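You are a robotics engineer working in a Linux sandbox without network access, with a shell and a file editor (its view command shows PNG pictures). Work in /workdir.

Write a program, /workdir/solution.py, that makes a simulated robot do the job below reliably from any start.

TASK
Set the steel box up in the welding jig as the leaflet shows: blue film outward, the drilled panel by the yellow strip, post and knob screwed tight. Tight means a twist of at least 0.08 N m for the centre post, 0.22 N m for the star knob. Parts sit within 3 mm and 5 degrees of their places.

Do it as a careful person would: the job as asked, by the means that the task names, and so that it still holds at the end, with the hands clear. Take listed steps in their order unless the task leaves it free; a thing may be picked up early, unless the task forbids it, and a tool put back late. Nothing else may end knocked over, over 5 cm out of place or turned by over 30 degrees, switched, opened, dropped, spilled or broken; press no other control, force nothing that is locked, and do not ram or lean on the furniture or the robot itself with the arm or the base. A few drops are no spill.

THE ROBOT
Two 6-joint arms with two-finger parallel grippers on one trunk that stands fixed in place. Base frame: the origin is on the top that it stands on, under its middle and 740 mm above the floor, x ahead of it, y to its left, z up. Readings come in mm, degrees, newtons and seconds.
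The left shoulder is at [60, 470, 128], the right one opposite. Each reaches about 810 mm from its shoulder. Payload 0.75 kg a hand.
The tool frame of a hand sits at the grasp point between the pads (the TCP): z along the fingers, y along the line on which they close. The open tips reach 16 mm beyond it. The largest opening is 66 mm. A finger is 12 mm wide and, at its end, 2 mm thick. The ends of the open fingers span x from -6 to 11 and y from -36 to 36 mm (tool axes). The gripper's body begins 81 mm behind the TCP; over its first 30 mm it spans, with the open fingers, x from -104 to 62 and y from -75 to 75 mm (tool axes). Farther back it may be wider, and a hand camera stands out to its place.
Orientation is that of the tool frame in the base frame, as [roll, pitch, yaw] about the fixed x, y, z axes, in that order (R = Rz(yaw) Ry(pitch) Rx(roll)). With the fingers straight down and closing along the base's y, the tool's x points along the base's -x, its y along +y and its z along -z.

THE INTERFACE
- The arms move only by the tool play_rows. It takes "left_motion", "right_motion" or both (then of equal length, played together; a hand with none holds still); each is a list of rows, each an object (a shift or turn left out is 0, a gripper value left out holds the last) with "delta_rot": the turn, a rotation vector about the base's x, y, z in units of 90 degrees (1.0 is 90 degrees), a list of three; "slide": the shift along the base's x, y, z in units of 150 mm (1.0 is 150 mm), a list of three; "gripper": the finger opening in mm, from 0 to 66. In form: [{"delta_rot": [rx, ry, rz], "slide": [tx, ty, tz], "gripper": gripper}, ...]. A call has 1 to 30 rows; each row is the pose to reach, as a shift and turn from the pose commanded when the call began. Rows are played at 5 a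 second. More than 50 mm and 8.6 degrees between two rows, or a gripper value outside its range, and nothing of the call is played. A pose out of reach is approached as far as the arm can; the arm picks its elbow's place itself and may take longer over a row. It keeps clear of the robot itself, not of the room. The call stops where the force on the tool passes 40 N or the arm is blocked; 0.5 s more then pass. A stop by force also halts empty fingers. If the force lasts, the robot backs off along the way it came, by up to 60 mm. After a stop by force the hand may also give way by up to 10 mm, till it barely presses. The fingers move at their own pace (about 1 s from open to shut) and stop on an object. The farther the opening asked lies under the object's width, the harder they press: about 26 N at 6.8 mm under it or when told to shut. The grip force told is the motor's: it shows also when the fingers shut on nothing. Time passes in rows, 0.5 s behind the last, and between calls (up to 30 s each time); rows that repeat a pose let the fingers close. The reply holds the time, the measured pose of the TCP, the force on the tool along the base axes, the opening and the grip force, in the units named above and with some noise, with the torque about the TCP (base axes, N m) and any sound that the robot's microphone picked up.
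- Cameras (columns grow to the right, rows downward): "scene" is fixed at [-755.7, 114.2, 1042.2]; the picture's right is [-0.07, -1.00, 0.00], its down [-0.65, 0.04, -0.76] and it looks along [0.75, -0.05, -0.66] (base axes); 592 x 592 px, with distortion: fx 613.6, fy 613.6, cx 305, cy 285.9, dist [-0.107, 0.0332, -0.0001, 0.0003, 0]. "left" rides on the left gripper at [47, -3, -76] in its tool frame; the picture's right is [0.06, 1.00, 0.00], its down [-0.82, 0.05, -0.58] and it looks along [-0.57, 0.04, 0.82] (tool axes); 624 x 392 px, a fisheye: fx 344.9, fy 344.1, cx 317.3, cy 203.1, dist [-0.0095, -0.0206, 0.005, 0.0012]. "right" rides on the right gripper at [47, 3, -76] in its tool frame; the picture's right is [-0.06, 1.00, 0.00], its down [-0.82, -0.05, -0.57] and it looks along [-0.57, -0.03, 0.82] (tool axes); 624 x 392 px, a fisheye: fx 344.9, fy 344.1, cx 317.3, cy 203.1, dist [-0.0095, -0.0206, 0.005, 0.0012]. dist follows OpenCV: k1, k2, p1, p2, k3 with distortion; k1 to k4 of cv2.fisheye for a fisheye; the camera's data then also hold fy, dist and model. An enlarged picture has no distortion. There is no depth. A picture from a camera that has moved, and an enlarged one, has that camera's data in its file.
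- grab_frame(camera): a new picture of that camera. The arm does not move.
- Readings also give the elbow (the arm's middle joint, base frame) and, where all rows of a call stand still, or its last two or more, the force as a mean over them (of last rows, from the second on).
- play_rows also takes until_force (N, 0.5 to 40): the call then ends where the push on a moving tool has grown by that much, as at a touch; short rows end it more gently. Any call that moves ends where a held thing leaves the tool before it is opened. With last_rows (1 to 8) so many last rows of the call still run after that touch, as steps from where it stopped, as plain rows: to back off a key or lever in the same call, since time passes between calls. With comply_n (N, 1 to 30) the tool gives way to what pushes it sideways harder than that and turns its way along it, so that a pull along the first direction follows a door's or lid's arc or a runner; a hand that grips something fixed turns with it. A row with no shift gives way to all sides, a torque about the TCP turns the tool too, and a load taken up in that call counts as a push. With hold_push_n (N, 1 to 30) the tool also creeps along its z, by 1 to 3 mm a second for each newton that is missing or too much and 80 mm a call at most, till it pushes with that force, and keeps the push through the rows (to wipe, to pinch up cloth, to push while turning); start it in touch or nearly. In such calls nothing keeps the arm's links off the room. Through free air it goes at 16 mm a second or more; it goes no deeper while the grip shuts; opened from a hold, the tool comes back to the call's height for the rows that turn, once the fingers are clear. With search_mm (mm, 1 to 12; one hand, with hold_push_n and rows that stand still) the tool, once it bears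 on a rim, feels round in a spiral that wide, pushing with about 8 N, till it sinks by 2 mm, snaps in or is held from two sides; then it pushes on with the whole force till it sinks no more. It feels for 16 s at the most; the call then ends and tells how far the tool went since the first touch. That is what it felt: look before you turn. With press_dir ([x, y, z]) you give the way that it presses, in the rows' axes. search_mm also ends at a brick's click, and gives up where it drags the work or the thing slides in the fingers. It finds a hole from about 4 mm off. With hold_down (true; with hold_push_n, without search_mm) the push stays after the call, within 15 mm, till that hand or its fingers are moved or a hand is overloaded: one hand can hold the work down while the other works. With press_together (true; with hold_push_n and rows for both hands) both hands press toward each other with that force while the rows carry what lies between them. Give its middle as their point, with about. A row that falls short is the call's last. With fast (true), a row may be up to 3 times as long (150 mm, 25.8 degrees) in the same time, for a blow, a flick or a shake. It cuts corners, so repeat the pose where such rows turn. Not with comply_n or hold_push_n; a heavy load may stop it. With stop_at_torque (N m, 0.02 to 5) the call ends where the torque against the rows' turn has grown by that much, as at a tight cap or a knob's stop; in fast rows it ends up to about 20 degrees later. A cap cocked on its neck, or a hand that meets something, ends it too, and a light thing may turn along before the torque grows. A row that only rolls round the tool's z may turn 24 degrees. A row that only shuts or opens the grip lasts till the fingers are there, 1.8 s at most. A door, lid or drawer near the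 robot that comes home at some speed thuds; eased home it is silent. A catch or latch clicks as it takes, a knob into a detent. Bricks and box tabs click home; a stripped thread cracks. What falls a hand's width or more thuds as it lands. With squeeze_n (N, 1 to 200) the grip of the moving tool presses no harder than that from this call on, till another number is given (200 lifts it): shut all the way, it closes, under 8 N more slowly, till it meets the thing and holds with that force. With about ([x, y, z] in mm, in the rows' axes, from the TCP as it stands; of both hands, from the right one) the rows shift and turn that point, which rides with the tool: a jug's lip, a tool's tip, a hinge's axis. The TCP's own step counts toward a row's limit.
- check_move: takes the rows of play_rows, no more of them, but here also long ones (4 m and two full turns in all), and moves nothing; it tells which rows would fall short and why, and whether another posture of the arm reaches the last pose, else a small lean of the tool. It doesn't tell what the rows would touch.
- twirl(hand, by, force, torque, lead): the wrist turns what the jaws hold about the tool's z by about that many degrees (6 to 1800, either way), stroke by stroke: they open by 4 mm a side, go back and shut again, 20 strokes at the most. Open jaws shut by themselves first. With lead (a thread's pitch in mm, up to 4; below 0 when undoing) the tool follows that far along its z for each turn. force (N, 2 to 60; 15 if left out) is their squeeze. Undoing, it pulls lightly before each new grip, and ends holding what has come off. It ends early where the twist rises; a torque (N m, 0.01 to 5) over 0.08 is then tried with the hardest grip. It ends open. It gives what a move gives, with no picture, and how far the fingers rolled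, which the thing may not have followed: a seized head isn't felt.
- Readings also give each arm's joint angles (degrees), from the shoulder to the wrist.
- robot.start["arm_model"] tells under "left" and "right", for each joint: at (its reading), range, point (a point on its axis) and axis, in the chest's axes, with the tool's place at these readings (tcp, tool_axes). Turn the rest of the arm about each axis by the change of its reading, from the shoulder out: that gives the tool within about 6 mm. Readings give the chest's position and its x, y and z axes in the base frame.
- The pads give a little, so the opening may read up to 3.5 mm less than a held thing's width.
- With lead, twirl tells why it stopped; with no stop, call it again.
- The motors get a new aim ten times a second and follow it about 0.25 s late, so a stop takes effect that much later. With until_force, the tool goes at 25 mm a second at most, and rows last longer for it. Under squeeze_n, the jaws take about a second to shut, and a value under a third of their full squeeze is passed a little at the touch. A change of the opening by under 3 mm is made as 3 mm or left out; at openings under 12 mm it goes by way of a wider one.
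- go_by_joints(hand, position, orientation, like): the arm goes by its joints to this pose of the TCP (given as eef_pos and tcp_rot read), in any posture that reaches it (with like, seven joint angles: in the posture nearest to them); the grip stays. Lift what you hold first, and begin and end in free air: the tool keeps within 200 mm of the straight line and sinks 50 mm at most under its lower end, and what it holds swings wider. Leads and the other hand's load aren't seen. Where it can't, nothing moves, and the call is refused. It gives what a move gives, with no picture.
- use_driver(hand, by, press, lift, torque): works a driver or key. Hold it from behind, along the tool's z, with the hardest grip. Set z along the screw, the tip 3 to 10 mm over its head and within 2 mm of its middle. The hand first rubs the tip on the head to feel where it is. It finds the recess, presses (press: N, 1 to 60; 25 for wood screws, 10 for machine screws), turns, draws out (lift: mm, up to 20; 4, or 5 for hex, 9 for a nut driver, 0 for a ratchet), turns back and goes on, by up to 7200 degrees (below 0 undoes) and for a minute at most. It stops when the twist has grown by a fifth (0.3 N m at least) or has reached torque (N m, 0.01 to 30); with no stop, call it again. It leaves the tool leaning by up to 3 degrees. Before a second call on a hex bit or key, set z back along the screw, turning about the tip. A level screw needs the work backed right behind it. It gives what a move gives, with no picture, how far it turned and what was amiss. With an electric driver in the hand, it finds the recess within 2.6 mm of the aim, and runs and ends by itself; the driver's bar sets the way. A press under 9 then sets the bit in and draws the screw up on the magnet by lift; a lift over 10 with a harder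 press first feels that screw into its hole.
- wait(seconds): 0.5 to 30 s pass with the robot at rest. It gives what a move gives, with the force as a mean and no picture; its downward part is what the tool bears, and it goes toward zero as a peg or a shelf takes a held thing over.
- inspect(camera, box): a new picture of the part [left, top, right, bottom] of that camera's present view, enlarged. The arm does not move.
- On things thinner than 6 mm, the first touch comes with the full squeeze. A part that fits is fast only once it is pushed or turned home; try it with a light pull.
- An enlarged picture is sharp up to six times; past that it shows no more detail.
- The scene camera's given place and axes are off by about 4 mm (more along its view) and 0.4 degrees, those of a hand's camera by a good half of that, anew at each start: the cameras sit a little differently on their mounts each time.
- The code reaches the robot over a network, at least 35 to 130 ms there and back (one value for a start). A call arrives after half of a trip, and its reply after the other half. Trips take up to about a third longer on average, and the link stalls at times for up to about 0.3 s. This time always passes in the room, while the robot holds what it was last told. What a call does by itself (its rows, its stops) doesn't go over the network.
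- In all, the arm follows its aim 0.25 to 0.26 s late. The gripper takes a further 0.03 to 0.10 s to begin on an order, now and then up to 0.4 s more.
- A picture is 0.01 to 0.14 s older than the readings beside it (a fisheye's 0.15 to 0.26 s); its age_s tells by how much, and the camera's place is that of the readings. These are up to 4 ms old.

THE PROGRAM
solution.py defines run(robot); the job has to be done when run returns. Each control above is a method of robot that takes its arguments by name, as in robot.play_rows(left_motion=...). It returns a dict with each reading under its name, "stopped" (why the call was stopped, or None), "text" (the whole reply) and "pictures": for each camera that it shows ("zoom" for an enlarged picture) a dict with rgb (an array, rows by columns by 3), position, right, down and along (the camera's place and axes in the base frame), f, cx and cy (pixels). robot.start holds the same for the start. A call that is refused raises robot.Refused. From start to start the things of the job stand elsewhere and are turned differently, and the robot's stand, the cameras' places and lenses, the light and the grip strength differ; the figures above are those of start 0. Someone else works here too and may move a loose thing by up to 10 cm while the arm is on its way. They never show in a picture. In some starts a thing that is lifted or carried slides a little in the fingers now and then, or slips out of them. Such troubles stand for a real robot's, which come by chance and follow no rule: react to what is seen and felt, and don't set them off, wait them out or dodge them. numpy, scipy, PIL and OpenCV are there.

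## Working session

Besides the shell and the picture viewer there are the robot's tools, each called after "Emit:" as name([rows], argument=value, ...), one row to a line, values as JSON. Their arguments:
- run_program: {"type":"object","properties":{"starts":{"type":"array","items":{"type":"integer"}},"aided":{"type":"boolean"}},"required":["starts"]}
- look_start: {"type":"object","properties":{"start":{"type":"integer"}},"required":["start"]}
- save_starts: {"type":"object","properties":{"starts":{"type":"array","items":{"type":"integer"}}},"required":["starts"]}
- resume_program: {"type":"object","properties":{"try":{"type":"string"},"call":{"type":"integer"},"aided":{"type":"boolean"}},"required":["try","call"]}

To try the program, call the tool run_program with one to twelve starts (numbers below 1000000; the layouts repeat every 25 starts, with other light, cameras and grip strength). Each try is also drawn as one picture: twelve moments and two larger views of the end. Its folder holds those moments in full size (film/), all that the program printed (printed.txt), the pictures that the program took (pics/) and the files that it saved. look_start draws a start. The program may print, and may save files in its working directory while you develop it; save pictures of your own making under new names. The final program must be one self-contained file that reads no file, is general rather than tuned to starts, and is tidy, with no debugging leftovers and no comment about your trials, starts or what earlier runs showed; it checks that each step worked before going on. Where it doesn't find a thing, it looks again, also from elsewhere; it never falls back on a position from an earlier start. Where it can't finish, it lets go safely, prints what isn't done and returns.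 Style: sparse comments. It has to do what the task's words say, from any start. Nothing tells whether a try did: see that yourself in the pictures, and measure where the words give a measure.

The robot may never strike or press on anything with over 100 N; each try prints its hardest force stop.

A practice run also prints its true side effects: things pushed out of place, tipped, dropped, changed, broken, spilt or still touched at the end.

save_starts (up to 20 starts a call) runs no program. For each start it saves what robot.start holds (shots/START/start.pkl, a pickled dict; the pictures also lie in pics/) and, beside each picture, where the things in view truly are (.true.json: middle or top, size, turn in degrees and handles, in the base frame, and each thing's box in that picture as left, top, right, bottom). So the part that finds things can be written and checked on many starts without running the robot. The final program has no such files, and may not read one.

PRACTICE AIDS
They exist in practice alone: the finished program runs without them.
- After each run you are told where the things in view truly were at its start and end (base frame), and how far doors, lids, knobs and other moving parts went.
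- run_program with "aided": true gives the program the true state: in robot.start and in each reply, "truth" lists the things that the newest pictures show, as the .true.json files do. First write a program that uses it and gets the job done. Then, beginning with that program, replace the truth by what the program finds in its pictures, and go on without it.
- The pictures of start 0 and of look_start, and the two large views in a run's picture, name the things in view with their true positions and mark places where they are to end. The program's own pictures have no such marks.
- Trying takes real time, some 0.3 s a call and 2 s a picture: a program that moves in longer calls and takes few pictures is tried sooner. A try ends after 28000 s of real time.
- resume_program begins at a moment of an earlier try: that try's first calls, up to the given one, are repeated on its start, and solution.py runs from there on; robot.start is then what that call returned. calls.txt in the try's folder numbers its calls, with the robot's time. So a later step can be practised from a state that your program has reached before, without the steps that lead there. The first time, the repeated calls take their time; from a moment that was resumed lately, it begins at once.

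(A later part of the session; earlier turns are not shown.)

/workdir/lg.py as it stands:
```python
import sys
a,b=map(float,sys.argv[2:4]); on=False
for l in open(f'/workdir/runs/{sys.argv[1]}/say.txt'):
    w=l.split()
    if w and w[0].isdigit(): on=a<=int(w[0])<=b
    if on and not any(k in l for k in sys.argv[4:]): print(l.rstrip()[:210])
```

Emit:
run_program(starts=[46,57,58,59,60,61,62,63,64,65], aided=true)

```text
start 46: the program ran to its end; ended at 1296 s after 815 calls; force stops 0; side effects: none; picture: runs/046_start46/film.png
truly, at the start (base frame, mm): slotted block middle [508.0, 228.0, 14.0], turned 4.0 degrees; drilled side panel middle [535.0, 498.0, 45.0], turned -42.0 degrees; slotted block middle [57.0, 231.0, 14.0], turned -115.0 degrees; short side panel middle [504.0, 464.0, 45.0], turned -42.0 degrees; slotted block middle [93.0, 135.0, 14.0], turned -132.0 degrees; long side panel middle [567.0, 532.0, 45.0], turned -42.0 degrees; slotted block middle [330.0, 49.0, 14.0], turned 167.0 degrees; short side panel middle [473.0, 430.0, 45.0], turned -42.0 degrees; purge ring middle [688.0, 353.0, 19.0], turned 105.0 degrees; top cover middle [183.0, -69.0, 15.0], turned 112.0 degrees; thrust washer middle [749.0, 549.0, 5.0], turned 77.0 degrees; centre post middle [736.0, 407.0, 70.0], turned -110.0 degrees; star knob middle [698.0, 207.0, 18.0], turned 12.0 degrees; panel rack middle [520.0, 481.0, 14.0], turned -132.0 degrees; leaflet middle [550.0, 28.0, 133.0], turned -135.0 degrees; peg board middle [710.0, 337.0, 12.0], turned -110.0 degrees
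truly, at the end (base frame, mm): slotted block middle [359.0, 207.0, 30.0], turned 46.0 degrees; drilled side panel middle [279.0, 287.0, 56.0], turned -134.0 degrees; slotted block middle [270.0, 295.0, 30.0], turned -134.0 degrees; short side panel middle [369.0, 304.0, 56.0], turned 135.0 degrees; slotted block middle [377.0, 313.0, 30.0], turned 135.0 degrees; slotted block middle [253.0, 189.0, 30.0], turned -45.0 degrees; short side panel middle [261.0, 197.0, 56.0], turned -45.0 degrees; top cover middle [315.0, 250.0, 98.0], turned 45.0 degrees; thrust washer middle [315.0, 251.0, 118.0], turned -13.0 degrees; centre post middle [315.0, 251.0, 75.0], turned 118.0 degrees; star knob middle [315.0, 251.0, 135.0], turned 48.0 degrees; leaflet middle [550.0, 28.0, 133.0], turned -135.0 degrees; panel rack middle [520.0, 481.0, 14.0], turned -132.0 degrees
276 v25 TIGHT centre post 0.18
839 v100 TROUBLE the star knob cannot be taken where it lies
1292 v113 TIGHT star knob 0.36
1292 v113 DONE
real 1182 s, sim 1296 s, cpu 222 s, peak 331 MB

start 57: the program ran to its end; ended at 1327 s after 877 calls; force stops 0; side effects: none; picture: runs/046_start57/film.png
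truly, at the start (base frame, mm): slotted block middle [124.0, 119.0, 14.0], turned -98.0 degrees; drilled side panel middle [429.0, 510.0, 45.0], turned -35.0 degrees; slotted block middle [201.0, 82.0, 14.0], turned 44.0 degrees; short side panel middle [402.0, 472.0, 45.0], turned -35.0 degrees; slotted block middle [257.0, 29.0, 14.0], turned 71.0 degrees; long side panel middle [455.0, 548.0, 45.0], turned -35.0 degrees; slotted block middle [0.0, 188.0, 14.0], turned 63.0 degrees; short side panel middle [376.0, 434.0, 45.0], turned -35.0 degrees; purge ring middle [462.0, 380.0, 7.0], turned 41.0 degrees; top cover middle [215.0, -154.0, 15.0], turned 80.0 degrees; thrust washer middle [686.0, 494.0, 5.0], turned 6.0 degrees; centre post middle [629.0, 428.0, 70.0], turned -145.0 degrees; star knob middle [663.0, 279.0, 12.0], turned -124.0 degrees; panel rack middle [415.0, 491.0, 14.0], turned -125.0 degrees; peg board middle [567.0, 386.0, 12.0], turned -145.0 degrees
truly, at the end (base frame, mm): slotted block middle [376.0, 313.0, 30.0], turned 135.0 degrees; drilled side panel middle [278.0, 288.0, 56.0], turned -134.0 degrees; slotted block middle [252.0, 190.0, 30.0], turned -44.0 degrees; short side panel middle [261.0, 198.0, 56.0], turned -45.0 degrees; slotted block middle [270.0, 295.0, 30.0], turned -134.0 degrees; long side panel middle [350.0, 215.0, 56.0], turned 46.0 degrees; slotted block middle [359.0, 207.0, 30.0], turned 46.0 degrees; short side panel middle [368.0, 305.0, 56.0], turned 135.0 degrees; purge ring middle [315.0, 251.0, 23.0], turned 177.0 degrees; top cover middle [315.0, 253.0, 98.0], turned 45.0 degrees; thrust washer middle [314.0, 252.0, 118.0], turned 164.0 degrees; centre post middle [315.0, 251.0, 75.0], turned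 97.0 degrees; star knob middle [315.0, 251.0, 135.0], turned -174.0 degrees; leaflet middle [495.0, 36.0, 133.0], turned -131.0 degrees; panel rack middle [415.0, 491.0, 14.0], turned -125.0 degrees; peg board middle [568.0, 386.0, 12.0], turned -145.0 degrees
274 v24 TIGHT centre post 0.20
625 v75 TROUBLE the short panel does not go home
718 v91 TROUBLE the short panel does not go home
823 v108 TROUBLE there is no way to the place of the washer
938 v120 TROUBLE not in place star knob
1324 v126 TIGHT star knob 0.38
1324 v126 DONE
real 1087 s, sim 1327 s, cpu 161 s, peak 332 MB

start 58: the program ran to its end; ended at 1139 s after 765 calls; force stops 0; side effects: none; picture: runs/046_start58/film.png
truly, at the start (base frame, mm): slotted block middle [200.0, 377.0, 14.0], turned -157.0 degrees; drilled side panel middle [419.0, 539.0, 45.0], turned -46.0 degrees; slotted block middle [81.0, 80.0, 14.0], turned -74.0 degrees; short side panel middle [385.0, 507.0, 45.0], turned -46.0 degrees; slotted block middle [196.0, 28.0, 14.0], turned 174.0 degrees; long side panel middle [452.0, 571.0, 45.0], turned -46.0 degrees; slotted block middle [87.0, 219.0, 14.0], turned 34.0 degrees; short side panel middle [352.0, 475.0, 45.0], turned -46.0 degrees; purge ring middle [454.0, 156.0, 7.0], turned 145.0 degrees; top cover middle [123.0, -99.0, 15.0], turned -41.0 degrees; thrust washer middle [611.0, 647.0, 5.0], turned 130.0 degrees; centre post middle [624.0, 472.0, 70.0], turned -158.0 degrees; star knob middle [474.0, 370.0, 16.0], turned 124.0 degrees; panel rack middle [402.0, 523.0, 14.0], turned -136.0 degrees; peg board middle [555.0, 444.0, 12.0], turned -158.0 degrees
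truly, at the end (base frame, mm): slotted block middle [359.0, 207.0, 30.0], turned 46.0 degrees; drilled side panel middle [279.0, 288.0, 56.0], turned -134.0 degrees; slotted block middle [377.0, 313.0, 30.0], turned 136.0 degrees; short side panel middle [367.0, 306.0, 56.0], turned 137.0 degrees; slotted block middle [271.0, 295.0, 30.0], turned -134.0 degrees; slotted block middle [253.0, 189.0, 30.0], turned -45.0 degrees; short side panel middle [261.0, 198.0, 56.0], turned -45.0 degrees; top cover middle [314.0, 251.0, 98.0], turned 45.0 degrees; thrust washer middle [315.0, 252.0, 118.0], turned -21.0 degrees; centre post middle [315.0, 251.0, 75.0], turned -142.0 degrees; star knob middle [315.0, 251.0, 135.0], turned 71.0 degrees; leaflet middle [592.0, 66.0, 133.0], turned -134.0 degrees; panel rack middle [401.0, 523.0, 14.0], turned -136.0 degrees; peg board middle [554.0, 445.0, 12.0], turned -158.0 degrees
261 v24 TIGHT centre post 0.18
1135 v106 TIGHT star knob 0.39
1135 v106 DONE
real 981 s, sim 1139 s, cpu 144 s, peak 333 MB

start 59: the program ran to its end; ended at 1202 s after 784 calls; force stops 0; side effects: none; picture: runs/046_start59/film.png
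truly, at the start (base frame, mm): slotted block middle [109.0, -6.0, 14.0], turned -64.0 degrees; drilled side panel middle [485.0, 537.0, 45.0], turned -54.0 degrees; slotted block middle [131.0, 147.0, 14.0], turned -120.0 degrees; short side panel middle [448.0, 510.0, 45.0], turned -54.0 degrees; slotted block middle [127.0, 302.0, 14.0], turned -102.0 degrees; long side panel middle [522.0, 564.0, 45.0], turned -54.0 degrees; slotted block middle [344.0, 15.0, 14.0], turned -156.0 degrees; short side panel middle [411.0, 483.0, 45.0], turned -54.0 degrees; purge ring middle [502.0, 204.0, 7.0], turned 30.0 degrees; top cover middle [169.0, -145.0, 15.0], turned -110.0 degrees; thrust washer middle [738.0, 320.0, 5.0], turned -77.0 degrees; centre post middle [717.0, 458.0, 70.0], turned -138.0 degrees; star knob middle [532.0, 289.0, 12.0], turned -135.0 degrees; panel rack middle [467.0, 524.0, 14.0], turned -144.0 degrees
truly, at the end (base frame, mm): slotted block middle [377.0, 313.0, 30.0], turned 135.0 degrees; drilled side panel middle [279.0, 287.0, 56.0], turned -135.0 degrees; slotted block middle [271.0, 295.0, 30.0], turned -135.0 degrees; short side panel middle [369.0, 305.0, 56.0], turned 135.0 degrees; slotted block middle [253.0, 189.0, 30.0], turned -45.0 degrees; long side panel middle [351.0, 215.0, 56.0], turned 44.0 degrees; slotted block middle [359.0, 207.0, 30.0], turned 44.0 degrees; short side panel middle [261.0, 197.0, 56.0], turned -45.0 degrees; top cover middle [316.0, 250.0, 98.0], turned -135.0 degrees; thrust washer middle [316.0, 251.0, 118.0], turned -133.0 degrees; centre post middle [315.0, 251.0, 75.0], turned 130.0 degrees; star knob middle [315.0, 251.0, 135.0], turned 51.0 degrees; leaflet middle [572.0, 41.0, 133.0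], turned -135.0 degrees; panel rack middle [466.0, 524.0, 14.0], turned -144.0 degrees
128 v23 TROUBLE not in place centre post
320 v30 TIGHT centre post 0.23
1198 v112 TIGHT star knob 0.41
1198 v112 DONE
real 1041 s, sim 1202 s, cpu 144 s, peak 331 MB

start 60: the program ran to its end; ended at 1163 s after 773 calls; force stops 0; side effects: none; picture: runs/046_start60/film.png
truly, at the start (base frame, mm): slotted block middle [90.0, 65.0, 14.0], turned 49.0 degrees; drilled side panel middle [439.0, 519.0, 45.0], turned -48.0 degrees; slotted block middle [201.0, 1.0, 14.0], turned 142.0 degrees; short side panel middle [404.0, 488.0, 45.0], turned -48.0 degrees; slotted block middle [272.0, 41.0, 14.0], turned -33.0 degrees; long side panel middle [473.0, 549.0, 45.0], turned -48.0 degrees; slotted block middle [69.0, 210.0, 14.0], turned 13.0 degrees; short side panel middle [370.0, 458.0, 45.0], turned -48.0 degrees; purge ring middle [706.0, 315.0, 7.0], turned 18.0 degrees; top cover middle [144.0, -175.0, 15.0], turned 5.0 degrees; thrust washer middle [521.0, 610.0, 5.0], turned 76.0 degrees; centre post middle [626.0, 411.0, 70.0], turned -151.0 degrees; star knob middle [472.0, 338.0, 24.0], turned -165.0 degrees; panel rack middle [421.0, 504.0, 14.0], turned -138.0 degrees
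truly, at the end (base frame, mm): slotted block middle [377.0, 313.0, 30.0], turned 135.0 degrees; drilled side panel middle [279.0, 288.0, 56.0], turned -135.0 degrees; slotted block middle [359.0, 207.0, 30.0], turned 46.0 degrees; short side panel middle [368.0, 305.0, 56.0], turned 135.0 degrees; slotted block middle [270.0, 295.0, 30.0], turned -135.0 degrees; slotted block middle [253.0, 189.0, 30.0], turned -45.0 degrees; short side panel middle [261.0, 198.0, 56.0], turned -45.0 degrees; top cover middle [314.0, 252.0, 98.0], turned 45.0 degrees; thrust washer middle [314.0, 252.0, 118.0], turned 134.0 degrees; star knob middle [315.0, 251.0, 135.0], turned -10.0 degrees; leaflet middle [503.0, 24.0, 133.0], turned -131.0 degrees; panel rack middle [420.0, 503.0, 14.0], turned -138.0 degrees; peg board middle [560.0, 374.0, 12.0], turned -151.0 degrees
275 v24 TIGHT centre post 0.15
1159 v104 TIGHT star knob 0.37
1159 v104 DONE
real 976 s, sim 1163 s, cpu 129 s, peak 333 MB

start 61: the program ran to its end; ended at 1479 s after 1028 calls; force stops 0; side effects: none; picture: runs/046_start61/film.png
truly, at the start (base frame, mm): slotted block middle [404.0, 124.0, 14.0], turned 86.0 degrees; drilled side panel middle [526.0, 539.0, 45.0], turned -38.0 degrees; slotted block middle [80.0, 206.0, 14.0], turned -29.0 degrees; short side panel middle [498.0, 503.0, 45.0], turned -38.0 degrees; slotted block middle [159.0, 70.0, 14.0], turned -97.0 degrees; long side panel middle [555.0, 575.0, 45.0], turned -38.0 degrees; slotted block middle [289.0, -1.0, 14.0], turned -117.0 degrees; short side panel middle [469.0, 467.0, 45.0], turned -38.0 degrees; purge ring middle [755.0, 519.0, 7.0], turned 163.0 degrees; top cover middle [201.0, -185.0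, 15.0], turned 136.0 degrees; thrust washer middle [761.0, 294.0, 5.0], turned 109.0 degrees; centre post middle [678.0, 468.0, 70.0], turned -133.0 degrees; star knob middle [482.0, 302.0, 12.0], turned 90.0 degrees; leaflet middle [540.0, 9.0, 133.0], turned -137.0 degrees; panel rack middle [512.0, 521.0, 14.0], turned -128.0 degrees; peg board middle [627.0, 413.0, 12.0], turned -133.0 degrees
truly, at the end (base frame, mm): slotted block middle [359.0, 207.0, 30.0], turned 45.0 degrees; drilled side panel middle [279.0, 287.0, 56.0], turned -135.0 degrees; slotted block middle [377.0, 312.0, 30.0], turned 135.0 degrees; short side panel middle [369.0, 304.0, 56.0], turned 135.0 degrees; slotted block middle [271.0, 295.0, 30.0], turned -135.0 degrees; long side panel middle [351.0, 214.0, 56.0], turned 44.0 degrees; slotted block middle [252.0, 189.0, 30.0], turned -45.0 degrees; short side panel middle [261.0, 198.0, 56.0], turned -45.0 degrees; purge ring middle [314.0, 250.0, 23.0], turned 59.0 degrees; top cover middle [316.0, 251.0, 98.0], turned -136.0 degrees; thrust washer middle [315.0, 251.0, 118.0], turned 44.0 degrees; centre post middle [315.0, 251.0, 75.0], turned 34.0 degrees; star knob middle [315.0, 251.0, 135.0], turned -128.0 degrees; leaflet middle [540.0, 9.0, 133.0], turned -137.0 degrees; panel rack middle [512.0, 521.0, 14.0], turned -128.0 degrees; peg board middle [627.0, 413.0, 12.0], turned -133.0 degrees
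172 v26 TROUBLE the centre post does not go in
246 v34 TROUBLE the centre post does not go in
317 v42 TROUBLE the centre post does not go in
499 v50 TIGHT centre post 0.23
566 v56 TROUBLE the slotted block does not come free
1476 v137 TIGHT star knob 0.40
1476 v137 DONE
real 1215 s, sim 1479 s, cpu 176 s, peak 333 MB

start 62: the program ran to its end; ended at 1259 s after 814 calls; force stops 0; side effects: none; picture: runs/046_start62/film.png
truly, at the start (base frame, mm): slotted block middle [137.0, 131.0, 14.0], turned -161.0 degrees; drilled side panel middle [438.0, 542.0, 45.0], turned -41.0 degrees; slotted block middle [284.0, 20.0, 14.0], turned -66.0 degrees; short side panel middle [407.0, 507.0, 45.0], turned -41.0 degrees; slotted block middle [88.0, 291.0, 14.0], turned -76.0 degrees; long side panel middle [468.0, 577.0, 45.0], turned -41.0 degrees; slotted block middle [361.0, 73.0, 14.0], turned -148.0 degrees; short side panel middle [377.0, 473.0, 45.0], turned -41.0 degrees; purge ring middle [467.0, 316.0, 7.0], turned 141.0 degrees; top cover middle [225.0, -180.0, 15.0], turned 113.0 degrees; thrust washer middle [421.0, 398.0, 5.0], turned -126.0 degrees; centre post middle [684.0, 458.0, 70.0], turned -163.0 degrees; star knob middle [515.0, 428.0, 24.0], turned 0.0 degrees; panel rack middle [423.0, 525.0, 14.0], turned -131.0 degrees; peg board middle [612.0, 436.0, 12.0], turned -163.0 degrees
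truly, at the end (base frame, mm): slotted block middle [271.0, 295.0, 30.0], turned -135.0 degrees; drilled side panel middle [279.0, 288.0, 56.0], turned -135.0 degrees; slotted block middle [253.0, 190.0, 30.0], turned -45.0 degrees; short side panel middle [261.0, 198.0, 56.0], turned -45.0 degrees; slotted block middle [377.0, 313.0, 30.0], turned 135.0 degrees; slotted block middle [359.0, 207.0, 30.0], turned 46.0 degrees; short side panel middle [369.0, 305.0, 56.0], turned 135.0 degrees; purge ring middle [315.0, 252.0, 23.0], turned -53.0 degrees; top cover middle [315.0, 251.0, 98.0], turned 45.0 degrees; thrust washer middle [315.0, 251.0, 118.0], turned -157.0 degrees; centre post middle [315.0, 251.0, 75.0], turned -103.0 degrees; star knob middle [315.0, 251.0, 135.0], turned 122.0 degrees; leaflet middle [506.0, -6.0, 133.0], turned -129.0 degrees; panel rack middle [422.0, 524.0, 14.0], turned -131.0 degrees; peg board middle [611.0, 436.0, 12.0], turned -163.0 degrees
284 v24 TIGHT centre post 0.27
462 v38 TROUBLE the arm was stopped on its way
787 v90 TROUBLE the short panel does not go home
1255 v116 TIGHT star knob 0.35
1255 v116 DONE
real 1131 s, sim 1259 s, cpu 188 s, peak 332 MB

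start 63: the program ran to its end; ended at 1098 s after 722 calls; force stops 0; side effects: none; picture: runs/046_start63/film.png
truly, at the start (base frame, mm): slotted block middle [170.0, 363.0, 14.0], turned 162.0 degrees; drilled side panel middle [437.0, 459.0, 45.0], turned -61.0 degrees; slotted block middle [227.0, -29.0, 14.0], turned -148.0 degrees; short side panel middle [397.0, 436.0, 45.0], turned -61.0 degrees; slotted block middle [402.0, 96.0, 14.0], turned 139.0 degrees; long side panel middle [478.0, 481.0, 45.0], turned -61.0 degrees; slotted block middle [105.0, 16.0, 14.0], turned -142.0 degrees; short side panel middle [357.0, 414.0, 45.0], turned -61.0 degrees; purge ring middle [675.0, 505.0, 7.0], turned -162.0 degrees; top cover middle [164.0, -167.0, 15.0], turned -73.0 degrees; thrust washer middle [518.0, 213.0, 5.0], turned -8.0 degrees; centre post middle [623.0, 441.0, 70.0], turned -117.0 degrees; star knob middle [643.0, 270.0, 12.0], turned 120.0 degrees; panel rack middle [417.0, 447.0, 14.0], turned -151.0 degrees; peg board middle [589.0, 374.0, 12.0], turned -117.0 degrees
truly, at the end (base frame, mm): slotted block middle [324.0, 171.0, 30.0], turned 45.0 degrees; drilled side panel middle [244.0, 252.0, 56.0], turned -136.0 degrees; slotted block middle [236.0, 260.0, 30.0], turned -135.0 degrees; short side panel middle [334.0, 270.0, 56.0], turned 135.0 degrees; slotted block middle [218.0, 154.0, 30.0], turned -45.0 degrees; slotted block middle [341.0, 278.0, 30.0], turned 135.0 degrees; short side panel middle [226.0, 162.0, 56.0], turned -45.0 degrees; top cover middle [280.0, 216.0, 98.0], turned -135.0 degrees; thrust washer middle [280.0, 216.0, 118.0], turned 81.0 degrees; centre post middle [279.0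, 216.0, 75.0], turned 109.0 degrees; star knob middle [279.0, 216.0, 135.0], turned -150.0 degrees; leaflet middle [492.0, -34.0, 133.0], turned -135.0 degrees; panel rack middle [417.0, 447.0, 14.0], turned -151.0 degrees; peg board middle [588.0, 374.0, 12.0], turned -117.0 degrees
242 v24 TIGHT centre post 0.24
1094 v106 TIGHT star knob 0.34
1094 v106 DONE
real 868 s, sim 1098 s, cpu 117 s, peak 332 MB

start 64: the program ran to its end; ended at 1452 s after 950 calls; force stops 0; side effects: none; picture: runs/046_start64/film.png
truly, at the start (base frame, mm): slotted block middle [92.0, 177.0, 14.0], turned 32.0 degrees; drilled side panel middle [556.0, 481.0, 45.0], turned -48.0 degrees; slotted block middle [224.0, 49.0, 14.0], turned -84.0 degrees; short side panel middle [522.0, 451.0, 45.0], turned -48.0 degrees; slotted block middle [382.0, 70.0, 14.0], turned 18.0 degrees; long side panel middle [590.0, 512.0, 45.0], turned -48.0 degrees; slotted block middle [104.0, 86.0, 14.0], turned 16.0 degrees; short side panel middle [488.0, 420.0, 45.0], turned -48.0 degrees; purge ring middle [518.0, 297.0, 7.0], turned 7.0 degrees; top cover middle [238.0, -186.0, 15.0], turned -31.0 degrees; thrust washer middle [391.0, 501.0, 5.0], turned -149.0 degrees; centre post middle [721.0, 456.0, 70.0], turned -107.0 degrees; star knob middle [756.0, 289.0, 12.0], turned 72.0 degrees; panel rack middle [539.0, 466.0, 14.0], turned -138.0 degrees
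truly, at the end (base frame, mm): slotted block middle [253.0, 189.0, 30.0], turned -44.0 degrees; drilled side panel middle [279.0, 287.0, 56.0], turned -136.0 degrees; slotted block middle [377.0, 313.0, 30.0], turned 135.0 degrees; short side panel middle [369.0, 305.0, 56.0], turned 135.0 degrees; slotted block middle [271.0, 296.0, 30.0], turned -136.0 degrees; slotted block middle [359.0, 207.0, 30.0], turned 46.0 degrees; short side panel middle [262.0, 197.0, 56.0], turned -44.0 degrees; top cover middle [316.0, 251.0, 98.0], turned 44.0 degrees; thrust washer middle [315.0, 252.0, 118.0], turned 149.0 degrees; centre post middle [315.0, 251.0, 75.0], turned 119.0 degrees; star knob middle [315.0, 251.0, 135.0], turned 119.0 degrees; leaflet middle [564.0, 25.0, 133.0], turned -134.0 degrees; panel rack middle [539.0, 466.0, 14.0], turned -138.0 degrees
271 v26 TIGHT centre post 0.15
650 v78 TROUBLE the short panel does not go home
695 v85 TROUBLE the short panel does not go home
968 v119 TROUBLE the star knob cannot be taken where it lies
1448 v144 TIGHT star knob 0.36
1448 v144 DONE
real 1289 s, sim 1452 s, cpu 249 s, peak 331 MB

start 65: the program ran to its end; ended at 1194 s after 802 calls; force stops 0; side effects: none; picture: runs/046_start65/film.png
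truly, at the start (base frame, mm): slotted block middle [47.0, 140.0, 14.0], turned 110.0 degrees; drilled side panel middle [503.0, 448.0, 45.0], turned -30.0 degrees; slotted block middle [80.0, 251.0, 14.0], turned 75.0 degrees; short side panel middle [480.0, 409.0, 45.0], turned -30.0 degrees; slotted block middle [413.0, 126.0, 14.0], turned -41.0 degrees; long side panel middle [526.0, 488.0, 45.0], turned -30.0 degrees; slotted block middle [325.0, 14.0, 14.0], turned -179.0 degrees; short side panel middle [457.0, 369.0, 45.0], turned -30.0 degrees; purge ring middle [743.0, 483.0, 7.0], turned 102.0 degrees; top cover middle [218.0, -127.0, 15.0], turned -88.0 degrees; thrust washer middle [529.0, 285.0, 5.0], turned 143.0 degrees; centre post middle [735.0, 419.0, 70.0], turned -151.0 degrees; star knob middle [558.0, 230.0, 12.0], turned -78.0 degrees; panel rack middle [492.0, 429.0, 14.0], turned -120.0 degrees; leaflet middle [552.0, 7.0, 133.0], turned -135.0 degrees; peg board middle [669.0, 383.0, 12.0], turned -151.0 degrees
truly, at the end (base frame, mm): slotted block middle [359.0, 207.0, 30.0], turned 44.0 degrees; drilled side panel middle [279.0, 288.0, 56.0], turned -136.0 degrees; short side panel middle [261.0, 198.0, 56.0], turned -45.0 degrees; slotted block middle [271.0, 295.0, 30.0], turned -136.0 degrees; slotted block middle [253.0, 189.0, 30.0], turned -45.0 degrees; short side panel middle [369.0, 305.0, 56.0], turned 135.0 degrees; top cover middle [315.0, 252.0, 98.0], turned 45.0 degrees; thrust washer middle [314.0, 252.0, 118.0], turned -83.0 degrees; star knob middle [315.0, 251.0, 135.0], turned 59.0 degrees; panel rack middle [492.0, 429.0, 14.0], turned -120.0 degrees; leaflet middle [552.0, 7.0, 133.0], turned -135.0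 degrees
298 v28 TIGHT centre post 0.18
1190 v106 TIGHT star knob 0.37
1190 v106 DONE
real 1086 s, sim 1194 s, cpu 167 s, peak 334 MB
```

```bash
cd /workdir; python3 lg.py 046_start61 95 400 creep anchor TRUTH go | cut -c1-170 | head -90
```

```text
101 v19 review centre post(701,476,69.6 t1 y-0) 0.94 84 [1.0 -0.1 1.2 0.8 -0.1 0.0]
101 v19 review peg board(650,420,5.3 t0 y48) 0.98 110 [1.1 -0.6 -0.1 0.0 -0.0 -0.0]
109 v19 at grip [-0.1 0.1 -0.8 -0.4 1.0 0.0]
110 v19 gripped 14.80 [0.2 0.2 0.6 -0.4 1.3 0.2]
112 v19 lifted [-1.8 -0.5 -2.4 -0.1 0.4 -0.4] 14.80
   HELD centre post [316.0 252.0 95.0] y-102 t1
116 v20 in hand centre post 0.85 72 [-4.0 -0.1 11.0 -0.2 0.9 -0.1]
   HELD centre post [313.0 250.0 88.0] y-102 t2
119 v21 in hand centre post 0.84 71 [-0.0 -0.0 0.0 0.0 0.0 0.0]
119 v21 at gate 7 0 0 [0.1 -0.2 -0.8 0.1 -0.0 0.0]
   HELD centre post [314.0 249.0 87.0] y-102 t3
124 v22 in hand centre post 0.88 73 [0.1 0.0 0.0 1.0 -0.5 0.1]
129 v22 at gate 7 0 0 [-0.3 -0.1 -0.7 0.1 -0.3 0.2]
   HELD centre post [314.0 249.0 89.0] y-102 t2
135 v23 in hand centre post 0.84 70 [0.0 -0.0 -0.0 -0.2 -0.1 -0.1]
140 v23 at gate 7 0 0.90 [0.1 0.4 0.7 -0.4 -0.4 0.1]
   HELD centre post [313.0 250.0 89.0] y-102 t2
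147 v24 in hand centre post 0.82 67 [-0.0 0.2 -0.0 -0.3 -0.2 -0.1]
154 v24 at gate 7 0 -0.90 [-0.2 -0.5 -0.8 0.1 -0.0 0.2]
   HELD centre post [313.0 248.0 89.0] y-102 t2
158 v25 in hand centre post 0.82 67 [-0.0 0.0 -0.1 0.1 -0.3 0.0]
161 v25 at gate 7 1.20 0 [0.2 0.1 -1.0 -0.1 -0.4 -0.0]
   HELD centre post [314.0 251.0 89.0] y-102 t2
167 v26 in hand centre post 0.83 68 [0.1 -0.1 -0.0 0.2 -0.2 0.1]
170 v26 at gate 7 -1.20 0 [0.4 -0.1 -0.9 -0.1 -0.2 -0.0]
173 v26 recover 14.80 True
   HELD centre post [315.0 249.0 97.0] y-101 t3
174 v27 in hand centre post 0.81 65 [0.1 0.1 -0.1 -0.2 -0.3 -0.1]
   HELD centre post [314.0 250.0 108.0] y-102 t2
177 v28 in hand centre post 0.82 65 [-0.1 0.4 -0.1 -0.7 -0.1 0.1]
   HELD centre post [312.0 250.0 88.0] y-102 t2
183 v29 in hand centre post 0.84 66 [-0.1 -0.2 -0.1 -0.1 -0.1 0.3]
186 v29 at gate 7 0 0 [-0.3 0.0 -0.2 0.0 0.1 0.3]
   HELD centre post [313.0 250.0 88.0] y-102 t2
191 v30 in hand centre post 0.85 68 [0.1 -0.3 0.0 0.3 -0.0 0.2]
198 v30 at gate 7 0 0 [-0.1 0.4 -1.1 -0.7 -0.3 0.0]
   HELD centre post [313.0 249.0 87.0] y-102 t1
206 v31 in hand centre post 0.84 66 [0.1 0.0 -0.0 -0.3 -0.0 0.2]
216 v31 at gate 7 0 0.90 [0.3 0.0 0.7 -0.4 0.2 0.1]
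   HELD centre post [312.0 250.0 89.0] y-101 t2
222 v32 in hand centre post 0.85 66 [0.1 -0.1 -0.0 0.4 -0.2 0.2]
225 v32 at gate 7 0 -0.90 [-0.2 0.1 0.1 -0.4 -0.2 -0.2]
   HELD centre post [313.0 248.0 88.0] y-101 t2
230 v33 in hand centre post 0.86 66 [0.1 0.1 0.0 0.1 -0.1 -0.4]
234 v33 at gate 7 1.20 0 [0.0 -0.2 0.2 -0.7 -0.5 -0.1]
   HELD centre post [314.0 250.0 87.0] y-101 t1
237 v34 in hand centre post 0.82 63 [-0.1 -0.0 -0.1 -0.1 -0.1 0.3]
243 v34 at gate 7 -1.20 0 [0.2 -0.1 0.5 -0.7 0.4 -0.2]
247 v34 recover 14.80 True
   HELD centre post [314.0 249.0 108.0] y-101 t2
248 v35 in hand centre post 0.86 65 [0.0 0.1 -0.0 -0.1 -0.3 -0.0]
   HELD centre post [313.0 249.0 108.0] y-101 t2
251 v36 in hand centre post 0.84 64 [-0.0 0.1 -0.0 -0.3 -0.1 0.2]
   HELD centre post [313.0 249.0 88.0] y-101 t2
255 v37 in hand centre post 0.83 63 [0.0 -0.3 -0.0 0.2 0.0 0.1]
261 v37 at gate 7 0 0 [0.2 0.0 -0.1 -0.3 -0.2 0.2]
   HELD centre post [314.0 248.0 88.0] y-101 t1
271 v38 in hand centre post 0.89 68 [0.1 0.0 -0.1 -0.5 -0.0 0.1]
275 v38 at gate 7 0 0 [-0.2 0.3 -0.4 -1.0 -0.0 -0.1]
   HELD centre post [313.0 249.0 89.0] y-101 t1
286 v39 in hand centre post 0.88 66 [-0.0 -0.1 -0.0 -0.1 -0.1 -0.1]
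289 v39 at gate 7 0 0.90 [-0.0 0.3 -0.9 -0.3 0.6 -0.2]
   HELD centre post [312.0 251.0 89.0] y-101 t2
298 v40 in hand centre post 0.95 70 [0.1 0.1 0.0 0.3 -0.1 -0.3]
301 v40 at gate 7 0 -0.90 [-0.0 0.1 -0.5 -0.1 -0.3 0.1]
   HELD centre post [313.0 249.0 88.0] y-101 t2
306 v41 in hand centre post 0.84 62 [0.1 -0.1 -0.0 0.3 -0.2 0.1]
309 v41 at gate 7 1.20 0 [-0.2 0.1 -0.5 -0.8 -0.7 -0.0]
   HELD centre post [314.0 250.0 88.0] y-101 t2
314 v42 in hand centre post 0.90 66 [0.0 0.1 0.0 -0.1 0.0 -0.1]
315 v42 at gate 7 -1.20 0 [0.3 -0.1 -0.8 -0.0 0.0 0.0]
318 v42 recover 14.80 True
   HELD centre post [314.0 250.0 110.0] y-100 t2
320 v43 in hand centre post 0.85 61 [0.1 0.1 0.0 -0.1 -0.1 -0.1]
   HELD centre post [339.0 517.0 79.0] y33 t2
328 v44 in hand centre post 0.91 64 [-0.2 0.5 -0.0 -0.8 -0.2 -0.4]
336 v44 plan centre post(356,522,59.4 t0 y0) cost 1.0 width 16 opening 32 lean 0  [9.1 9.1 114.5 -1.2 62.3 142.1]
342 v45 review centre post(356,522,59.4 t0 y0) 0.91 351 [4.8 -1.8 -0.3 -0.3 -0.3 -0.4]
350 v45 at grip [0.5 0.6 -0.2 0.2 -0.7 0.1]
352 v45 gripped 14.80 [0.0 -0.2 -0.3 0.0 -0.5 -0.3]
354 v45 lifted [-1.0 -0.2 -0.8 -0.1 0.3 -0.2] 14.80
   HELD centre post [314.0 251.0 107.0] y34 t0
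357 v46 in hand centre post 0.83 256 [0.0 -0.2 0.5 -0.0 -0.2 0.0]
   HELD centre post [315.0 251.0 88.0] y34 t0
362 v47 in hand centre post 0.83 257 [-0.2 0.1 0.0 0.0 0.1 -0.0]
372 v47 at gate 7 0 0 [-0.3 0.2 -0.9 -0.2 -0.2 -0.1]
   HELD centre post [315.0 251.0 78.0] y35 t0
373 v48 in hand centre post 0.76 236 [0.1 -0.3 0.1 -1.4 -0.1 0.0]
373 v48 landed -0.10 [-0.0 -0.0 -0.3 -0.3 -0.2 0.4]
379 v49 check centre post 0.84 326 [-0.4 0.0 0.2 -0.2 -0.2 -0.0] loose 0.85 329 [-0.3 0.0 1.0 -0.2 -0.4 0.0]
```

```bash
cd /workdir; python3 lg.py 046_start57 805 945 creep anchor 'at gate' HELD | cut -c1-190 | head -70; echo; python3 lg.py 046_start59 105 175 creep anchor 'at gate' | cut -c1-190 | head -30
```

```text
812 v108 review washer(680,481,4.4 t0 y-0) 0.72 78 [0.1 -0.6 0.3 0.0 0.0 0.0]
820 v108 at grip [-0.1 0.1 -0.3 1.1 0.5 -0.3]
821 v108 gripped 28.50 [-1.1 -0.4 -0.1 1.0 0.8 -0.3]
823 v108 lifted [-0.5 -0.6 -1.7 -0.2 0.2 0.1] 28.50
823 v108 go 1
823 v108 CHECK left hand would fall short: row 14, 15, 16, 17, 18, 19, 20, 21, 22, 23, 24, 25, 26, 27, 28 (row 14: joint 6 at its end (1 is at the shoulder); short by 4.0 mm and 40.0 degrees
823 v108 TROUBLE there is no way to the place of the washer
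824 v108 recover 28.50 True
825 v109 in hand washer 0.84 76 [1.8 -0.2 1.2 1.6 1.2 0.4]
825 v109 go 1
833 v110 in hand washer 0.88 80 [-0.1 0.4 -0.2 -0.4 -0.1 -0.1]
838 v111 in hand washer 0.92 84 [-0.0 -0.1 -0.1 0.2 -0.0 0.1]
848 v111 landed 1.60 [0.3 0.1 1.6 0.1 0.2 0.1]
   TRUTH thrust washer [315.0 250.0 118.0] y165 t0
852 v112 check washer 0.51 49 [0.9 -0.0 0.2 0.0 0.0 0.0] loose 0.57 57 [0.4 -0.4 4.1 0.2 -0.4 -0.0]
852 v112 go 1
856 v113 check washer 0.74 100 [0.6 -0.0 0.2 -0.0 0.0 0.0] loose 0.79 104 [-0.2 -1.0 4.5 1.8 -0.4 0.0]
856 v113 MOUNTED washer
856 v113 plan star knob(653,269,11.8 t0 y55) cost 2.4 width 40 opening 56 lean 17 BOLD 0.0 [-16.9 61.5 39.0 -2.2 61.5 -156.1]
856 v113 go 1
866 v114 review star knob(653,269,11.8 t0 y55) 1.00 90 [-1.9 -2.0 -0.5 -0.0 -0.0 0.1]
866 v114 review peg board(561,374,4.2 t0 y33) 0.99 141 [-0.7 2.7 -1.8 0.4 0.0 0.0]
878 v114 at grip [2.8 -0.2 -0.0 0.7 -0.3 0.3]
880 v114 gripped 38.60 [3.2 -0.8 -0.2 0.6 -0.5 0.0]
881 v114 lifted [0.5 -1.1 1.9 -0.3 -0.3 0.1] 38.60
881 v114 go 3
891 v115 in hand star knob 0.90 74 [-0.4 -0.1 0.8 0.9 -0.0 0.5]
906 v115 plan star knob(512,454,11.8 t1 y0) cost 1.1 width 40 opening 56 lean 0  [-2.5 37.5 80.8 3.5 59.6 91.9]
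906 v115 go 1
   TRUTH star knob [518.0 464.0 12.0] y1 t0
908 v116 review star knob(512,454,11.8 t1 y0) 0.89 157 [0.4 0.3 -0.4 0.2 0.0 0.4]
908 v116 review peg board(559,376,2.4 t0 y33) 0.98 196 [0.9 -2.2 1.8 0.1 -0.0 -0.0]
915 v116 at grip [-0.7 0.2 0.1 0.3 -1.0 0.2]
917 v116 gripped 38.60 [-0.6 0.2 0.2 0.2 -1.0 -0.1]
918 v116 lifted [0.8 0.1 1.0 -0.0 -0.2 -0.0] 38.60
918 v116 go 1
922 v117 in hand star knob 0.80 105 [-1.4 -0.7 1.7 1.1 4.0 8.8]
928 v118 in hand star knob 0.80 105 [-0.2 0.1 0.0 0.6 0.1 0.4]
932 v119 in hand star knob 0.80 106 [0.1 0.0 0.9 -0.3 -0.0 0.5]
932 v119 landed 0.80 [-0.4 0.0 -0.4 -0.6 0.6 -0.9]
   TRUTH star knob [315.0 251.0 142.0] y-106 t0
938 v120 check star knob 0.76 122 [0.0 0.0 -0.4 -0.0 0.0 -0.7] loose 0.89 142 [-0.6 0.8 -0.8 3.8 2.5 -1.0]
938 v120 TROUBLE not in place star knob
938 v120 plan star knob(305,244,140.7 t5 y-107) cost 1.1 width 40 opening 56 lean 4  [-45.2 6.5 98.2 8.1 72.0 -145.0]
938 v120 go 1

105 v19 lifted [-1.3 0.3 -2.7 0.1 0.2 -0.1] 14.70
105 v19 go 2
   HELD centre post [315.0 251.0 107.0] y87 t1
110 v20 in hand centre post 0.75 220 [-1.5 0.1 3.6 0.5 2.0 -0.3]
   HELD centre post [317.0 253.0 90.0] y86 t2
116 v21 in hand centre post 0.63 184 [0.0 -0.0 0.1 -0.4 0.0 -0.3]
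   HELD centre post [317.0 252.0 80.0] y86 t2
121 v22 in hand centre post 0.66 194 [-0.1 0.2 -0.1 0.3 -0.0 0.8]
121 v22 landed -0.10 [0.9 0.4 -0.1 -0.7 -0.5 -0.7]
   TRUTH centre post [315.0 251.0 78.0] y84 t0
128 v23 check centre post 0.58 217 [-0.1 0.1 -0.3 -0.1 -0.1 0.0] loose 0.65 244 [4.9 0.6 -5.1 -0.1 0.4 -0.0]
128 v23 TROUBLE not in place centre post
128 v23 plan centre post(301,246,73.1 t0 y-135) cost 1.0 width 16 opening 32 lean 0  [-43.5 12.4 107.2 1.2 57.3 134.0]
128 v23 go 3
132 v24 review centre post(301,246,73.1 t0 y-135) 0.78 262 [-4.3 -0.7 1.9 -0.8 0.1 134.9]
132 v24 plan centre post(305,250,75.0 t1 y0) cost 1.0 width 16 opening 32 lean 0  [-42.3 12.3 106.9 0.6 58.0 135.6]
132 v24 go 1
140 v25 review centre post(305,250,75.0 t1 y0) 0.72 269 [-7.9 1.2 -1.2 0.8 2.6 0.0]
154 v25 at grip [0.1 0.1 0.2 -0.3 -0.5 -0.5]
156 v25 gripped 14.30 [0.3 1.0 0.5 0.0 -0.5 -0.2]
158 v25 lifted [-0.3 0.5 -0.5 -0.1 -0.1 0.2] 14.70
158 v25 go 1
   HELD centre post [318.0 255.0 111.0] y127 t3
160 v26 in hand centre post 0.85 256 [5.3 -0.4 -3.2 -1.0 3.2 0.1]
   HELD centre post [315.0 251.0 88.0] y128 t0
168 v27 in hand centre post 0.85 256 [-0.0 0.0 -0.0 0.1 -0.0 -0.0]
   HELD centre post [316.0 250.0 79.0] y128 t1
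173 v28 in hand centre post 0.83 250 [0.0 0.0 -0.0 0.2 -0.2 -0.1]
173 v28 landed 0.60 [-0.0 0.2 0.6 -1.6 -0.1 0.5]
   TRUTH centre post [315.0 251.0 78.0] y128 t0
```

```bash
cd /workdir; python3 lg.py 046_start46 740 900 creep anchor 'at gate' HELD go | cut -c1-190 | head -40; echo; python3 lg.py 046_start64 860 1080 creep anchor 'at gate' HELD go| cut -c1-190 | head -50
```

```text
744 v95 review washer(749,552,4.5 t1 y-0) 0.81 127 [-0.7 0.3 0.4 0.0 -0.1 -0.0]
758 v95 at grip [1.3 0.1 -1.0 0.1 0.2 -0.0]
760 v95 gripped 28.90 [2.3 0.3 0.5 0.1 -0.1 -0.1]
761 v95 lifted [0.9 -0.2 0.6 0.2 0.1 -0.3] 28.90
766 v96 in hand washer 0.67 85 [0.2 0.1 0.0 0.7 0.2 -0.5]
771 v97 in hand washer 0.67 85 [0.1 0.2 -0.1 0.1 0.1 -0.1]
792 v97 landed 1.30 [0.6 0.1 1.3 0.0 -0.5 0.7]
   TRUTH thrust washer [315.0 250.0 118.0] y-12 t0
796 v98 check washer 0.62 81 [0.1 -0.6 0.2 -0.0 -0.2 -0.0] loose 0.83 111 [-1.1 -0.9 1.7 0.8 -2.2 0.0]
796 v98 MOUNTED washer
815 v99 review star knob(702,202,17.6 t90 y-164) 0.88 143 [0.0 -1.8 -3.6 0.2 -3.6 -0.3]
815 v99 review leaflet(553,32,131.0 t0 y-135) 0.91 64 [1.4 1.8 0.1 -0.3 -0.3 -0.4]
839 v100 review star knob(704,198,15.8 t90 y-167) 0.76 142 [-0.4 0.2 2.1 -0.3 1.0 0.2]
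839 v100 review peg board(714,342,4.0 t0 y70) 0.94 122 [-2.1 -1.1 -0.5 -0.4 -0.1 -0.2]
839 v100 TROUBLE the star knob cannot be taken where it lies
839 v100 recover 65.90 False
878 v103 found star knob(699,213,17.6 t90 y11)
878 v103 plan star knob(699,213,17.6 t90 y11) cost 10.7 width 19 opening 35 lean 55 BOLD 2.7 [-7.9 76.7 23.9 -57.1 64.2 83.5]
897 v104 review star knob(699,213,17.6 t90 y11) 0.78 204 [1.4 -1.2 3.8 -0.2 1.3 -0.0]
897 v104 review leaflet(553,30,131.1 t0 y-136) 0.87 48 [1.5 1.0 0.1 -0.1 -0.0 0.1]

870 v111 at grip [0.3 -0.3 -0.7 -0.0 -0.3 -0.3]
871 v111 gripped 28.20 [-0.1 1.2 -0.7 0.4 -0.2 -0.3]
873 v111 lifted [-1.3 -0.2 -1.2 -0.0 0.4 -0.0] 28.20
876 v112 in hand washer 0.81 98 [0.1 -0.0 -0.2 0.3 -0.2 0.0]
885 v113 in hand washer 0.79 96 [0.1 -0.3 -0.2 -0.4 -0.1 -0.0]
897 v114 in hand washer 0.72 88 [0.1 0.2 -0.1 -0.3 0.1 -0.0]
918 v115 in hand washer 0.74 90 [0.0 0.0 -0.1 -0.1 0.1 -0.0]
927 v116 in hand washer 0.76 92 [-0.1 -0.0 -0.1 0.1 0.1 0.0]
935 v117 in hand washer 0.80 98 [-0.1 0.0 -0.1 -0.2 0.1 -0.0]
947 v118 in hand washer 0.77 94 [-0.1 -0.0 -0.1 0.0 0.9 -0.0]
963 v118 landed 1.60 [-0.2 0.3 1.6 0.4 0.5 0.3]
   TRUTH thrust washer [315.0 251.0 118.0] y150 t0
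968 v119 check washer 0.80 100 [0.1 1.2 0.2 -0.0 -0.0 -0.0] loose 0.77 95 [0.5 1.5 -0.5 0.5 -1.3 -0.0]
968 v119 MOUNTED washer
968 v119 TROUBLE the star knob cannot be taken where it lies
968 v119 recover 40.20 False
1036 v134 found star knob(758,291,11.9 t180 y12)
1036 v134 plan star knob(758,291,11.9 t180 y12) cost 6.6 width 40 opening 56 lean 45  [-13.6 67.9 37.7 -6.5 30.0 6.1]
1064 v135 review star knob(758,291,11.9 t180 y12) 0.84 195 [0.8 -0.4 1.1 -0.4 0.2 0.6]
1076 v135 at grip [0.4 -0.2 0.2 0.0 -0.0 -0.1]
1077 v135 gripped 38.60 [0.6 -0.7 0.3 -0.2 -0.2 -0.0]
1079 v135 lifted [0.6 0.2 0.7 -0.2 -0.2 0.2] 38.60
```

```bash
cd /workdir; python3 lg.py 046_start64 873 965 anchor go | cut -c1-150 | head -60; python3 lg.py 046_start61 555 600 anchor go creep| cut -c1-250 | head -30
```

```text
873 v111 lifted [-1.3 -0.2 -1.2 -0.0 0.4 -0.0] 28.20
   HELD thrust washer [314.0 249.0 162.0] y150 t0
876 v112 in hand washer 0.81 98 [0.1 -0.0 -0.2 0.3 -0.2 0.0]
   HELD thrust washer [315.0 251.0 140.0] y150 t1
885 v113 in hand washer 0.79 96 [0.1 -0.3 -0.2 -0.4 -0.1 -0.0]
891 v113 at gate 20 0 0 [0.3 0.2 -1.2 -0.8 -0.4 -0.3]
892 v113 creep 2.21 1.28 [-1.2 1.4 -2.4 -0.3 0.1 -0.2]
894 v113 creep 6.56 9.82 [-1.7 1.8 -6.3 0.1 0.7 -0.2]
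   HELD thrust washer [315.0 251.0 140.0] y150 t3
897 v114 in hand washer 0.72 88 [0.1 0.2 -0.1 -0.3 0.1 -0.0]
907 v114 at gate 20 0 0 [-0.4 -0.1 -0.1 -1.2 -0.1 0.1]
908 v114 creep 4.12 7.70 [-0.5 1.2 -4.4 -0.6 0.3 0.1]
   HELD thrust washer [315.0 252.0 141.0] y150 t3
918 v115 in hand washer 0.74 90 [0.0 0.0 -0.1 -0.1 0.1 -0.0]
921 v115 at gate 20 0 0.90 [-0.1 0.2 0.5 -0.1 -0.3 0.0]
922 v115 creep 5.51 9.18 [-1.9 0.9 -6.2 0.5 0.7 -0.4]
   HELD thrust washer [314.0 250.0 140.0] y150 t2
927 v116 in hand washer 0.76 92 [-0.1 -0.0 -0.1 0.1 0.1 0.0]
927 v116 at gate 20 0 -0.90 [0.2 -0.0 0.2 0.2 -0.8 -0.2]
930 v116 creep 4.20 6.72 [-0.7 0.5 -4.9 0.8 -0.1 -0.3]
   HELD thrust washer [316.0 250.0 139.0] y150 t2
935 v117 in hand washer 0.80 98 [-0.1 0.0 -0.1 -0.2 0.1 -0.0]
938 v117 at gate 20 1.20 0 [-0.2 0.2 -0.1 -0.1 -0.4 0.1]
939 v117 creep 6.14 10.39 [-1.5 1.3 -6.6 0.8 0.6 -0.0]
   HELD thrust washer [314.0 252.0 141.0] y150 t3
947 v118 in hand washer 0.77 94 [-0.1 -0.0 -0.1 0.0 0.9 -0.0]
951 v118 at gate 20 -1.20 0 [0.3 -0.2 -0.1 -0.3 -0.0 -0.0]
952 v118 creep 2.17 1.06 [-0.9 1.0 -2.0 0.2 0.6 -0.2]
954 v118 creep 1.05 -0.95 [-0.5 -0.3 -0.3 -0.2 0.4 -0.2]
955 v118 creep 0.17 0.34 [-0.4 0.8 -0.9 -0.6 -0.5 -0.4]
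956 v118 creep 3.01 4.79 [-1.3 0.5 -2.7 -0.4 0.1 -0.3]
957 v118 creep 3.23 0.88 [-0.8 0.6 -2.8 -0.4 -0.0 -0.4]
958 v118 creep 3.05 1.71 [-0.6 0.6 -2.6 -0.4 -0.2 -0.4]
960 v118 creep 3.03 1.28 [-0.7 0.6 -2.6 -0.5 -0.1 -0.3]
961 v118 creep 3.06 4.09 [-0.8 0.5 -2.6 -0.6 -0.2 -0.3]
962 v118 creep 3.03 2.45 [-0.9 0.5 -2.6 -0.6 -0.2 -0.3]
963 v118 creep 3.02 2.10 [-0.9 0.5 -2.6 -0.7 -0.1 -0.3]
963 v118 landed 1.60 [-0.2 0.3 1.6 0.4 0.5 0.3]
   TRUTH thrust washer [315.0 251.0 118.0] y150 t0
556 v56 review slotted block(106,207,12.1 t0 y151) 0.92 182 [2.3 0.8 2.4 0.0 -0.1 0.1]
563 v56 at grip [-0.2 0.4 -0.1 -1.1 -0.4 0.2]
565 v56 gripped 17.30 [-0.3 0.7 -0.3 -1.1 -0.3 0.1]
566 v56 REPLY stopped in row 5 (left hand): the held thing left the tool; the commanded pose is now the measured one stopped in row 5 (left hand): the held thing left the tool; the commanded pose is now the mea
566 v56 TROUBLE the slotted block does not come free
569 v56 recover 28.10 False
   TRUTH slotted block [82.0 204.0 14.0] y-29 t0
584 v59 found slotted block(107,205,12.8 t0 y151)
584 v59 plan slotted block(107,205,12.8 t0 y151) cost 3.4 width 18 opening 34 lean 29  [-65.1 23.4 110.5 -18.6 77.2 -28.9]
```

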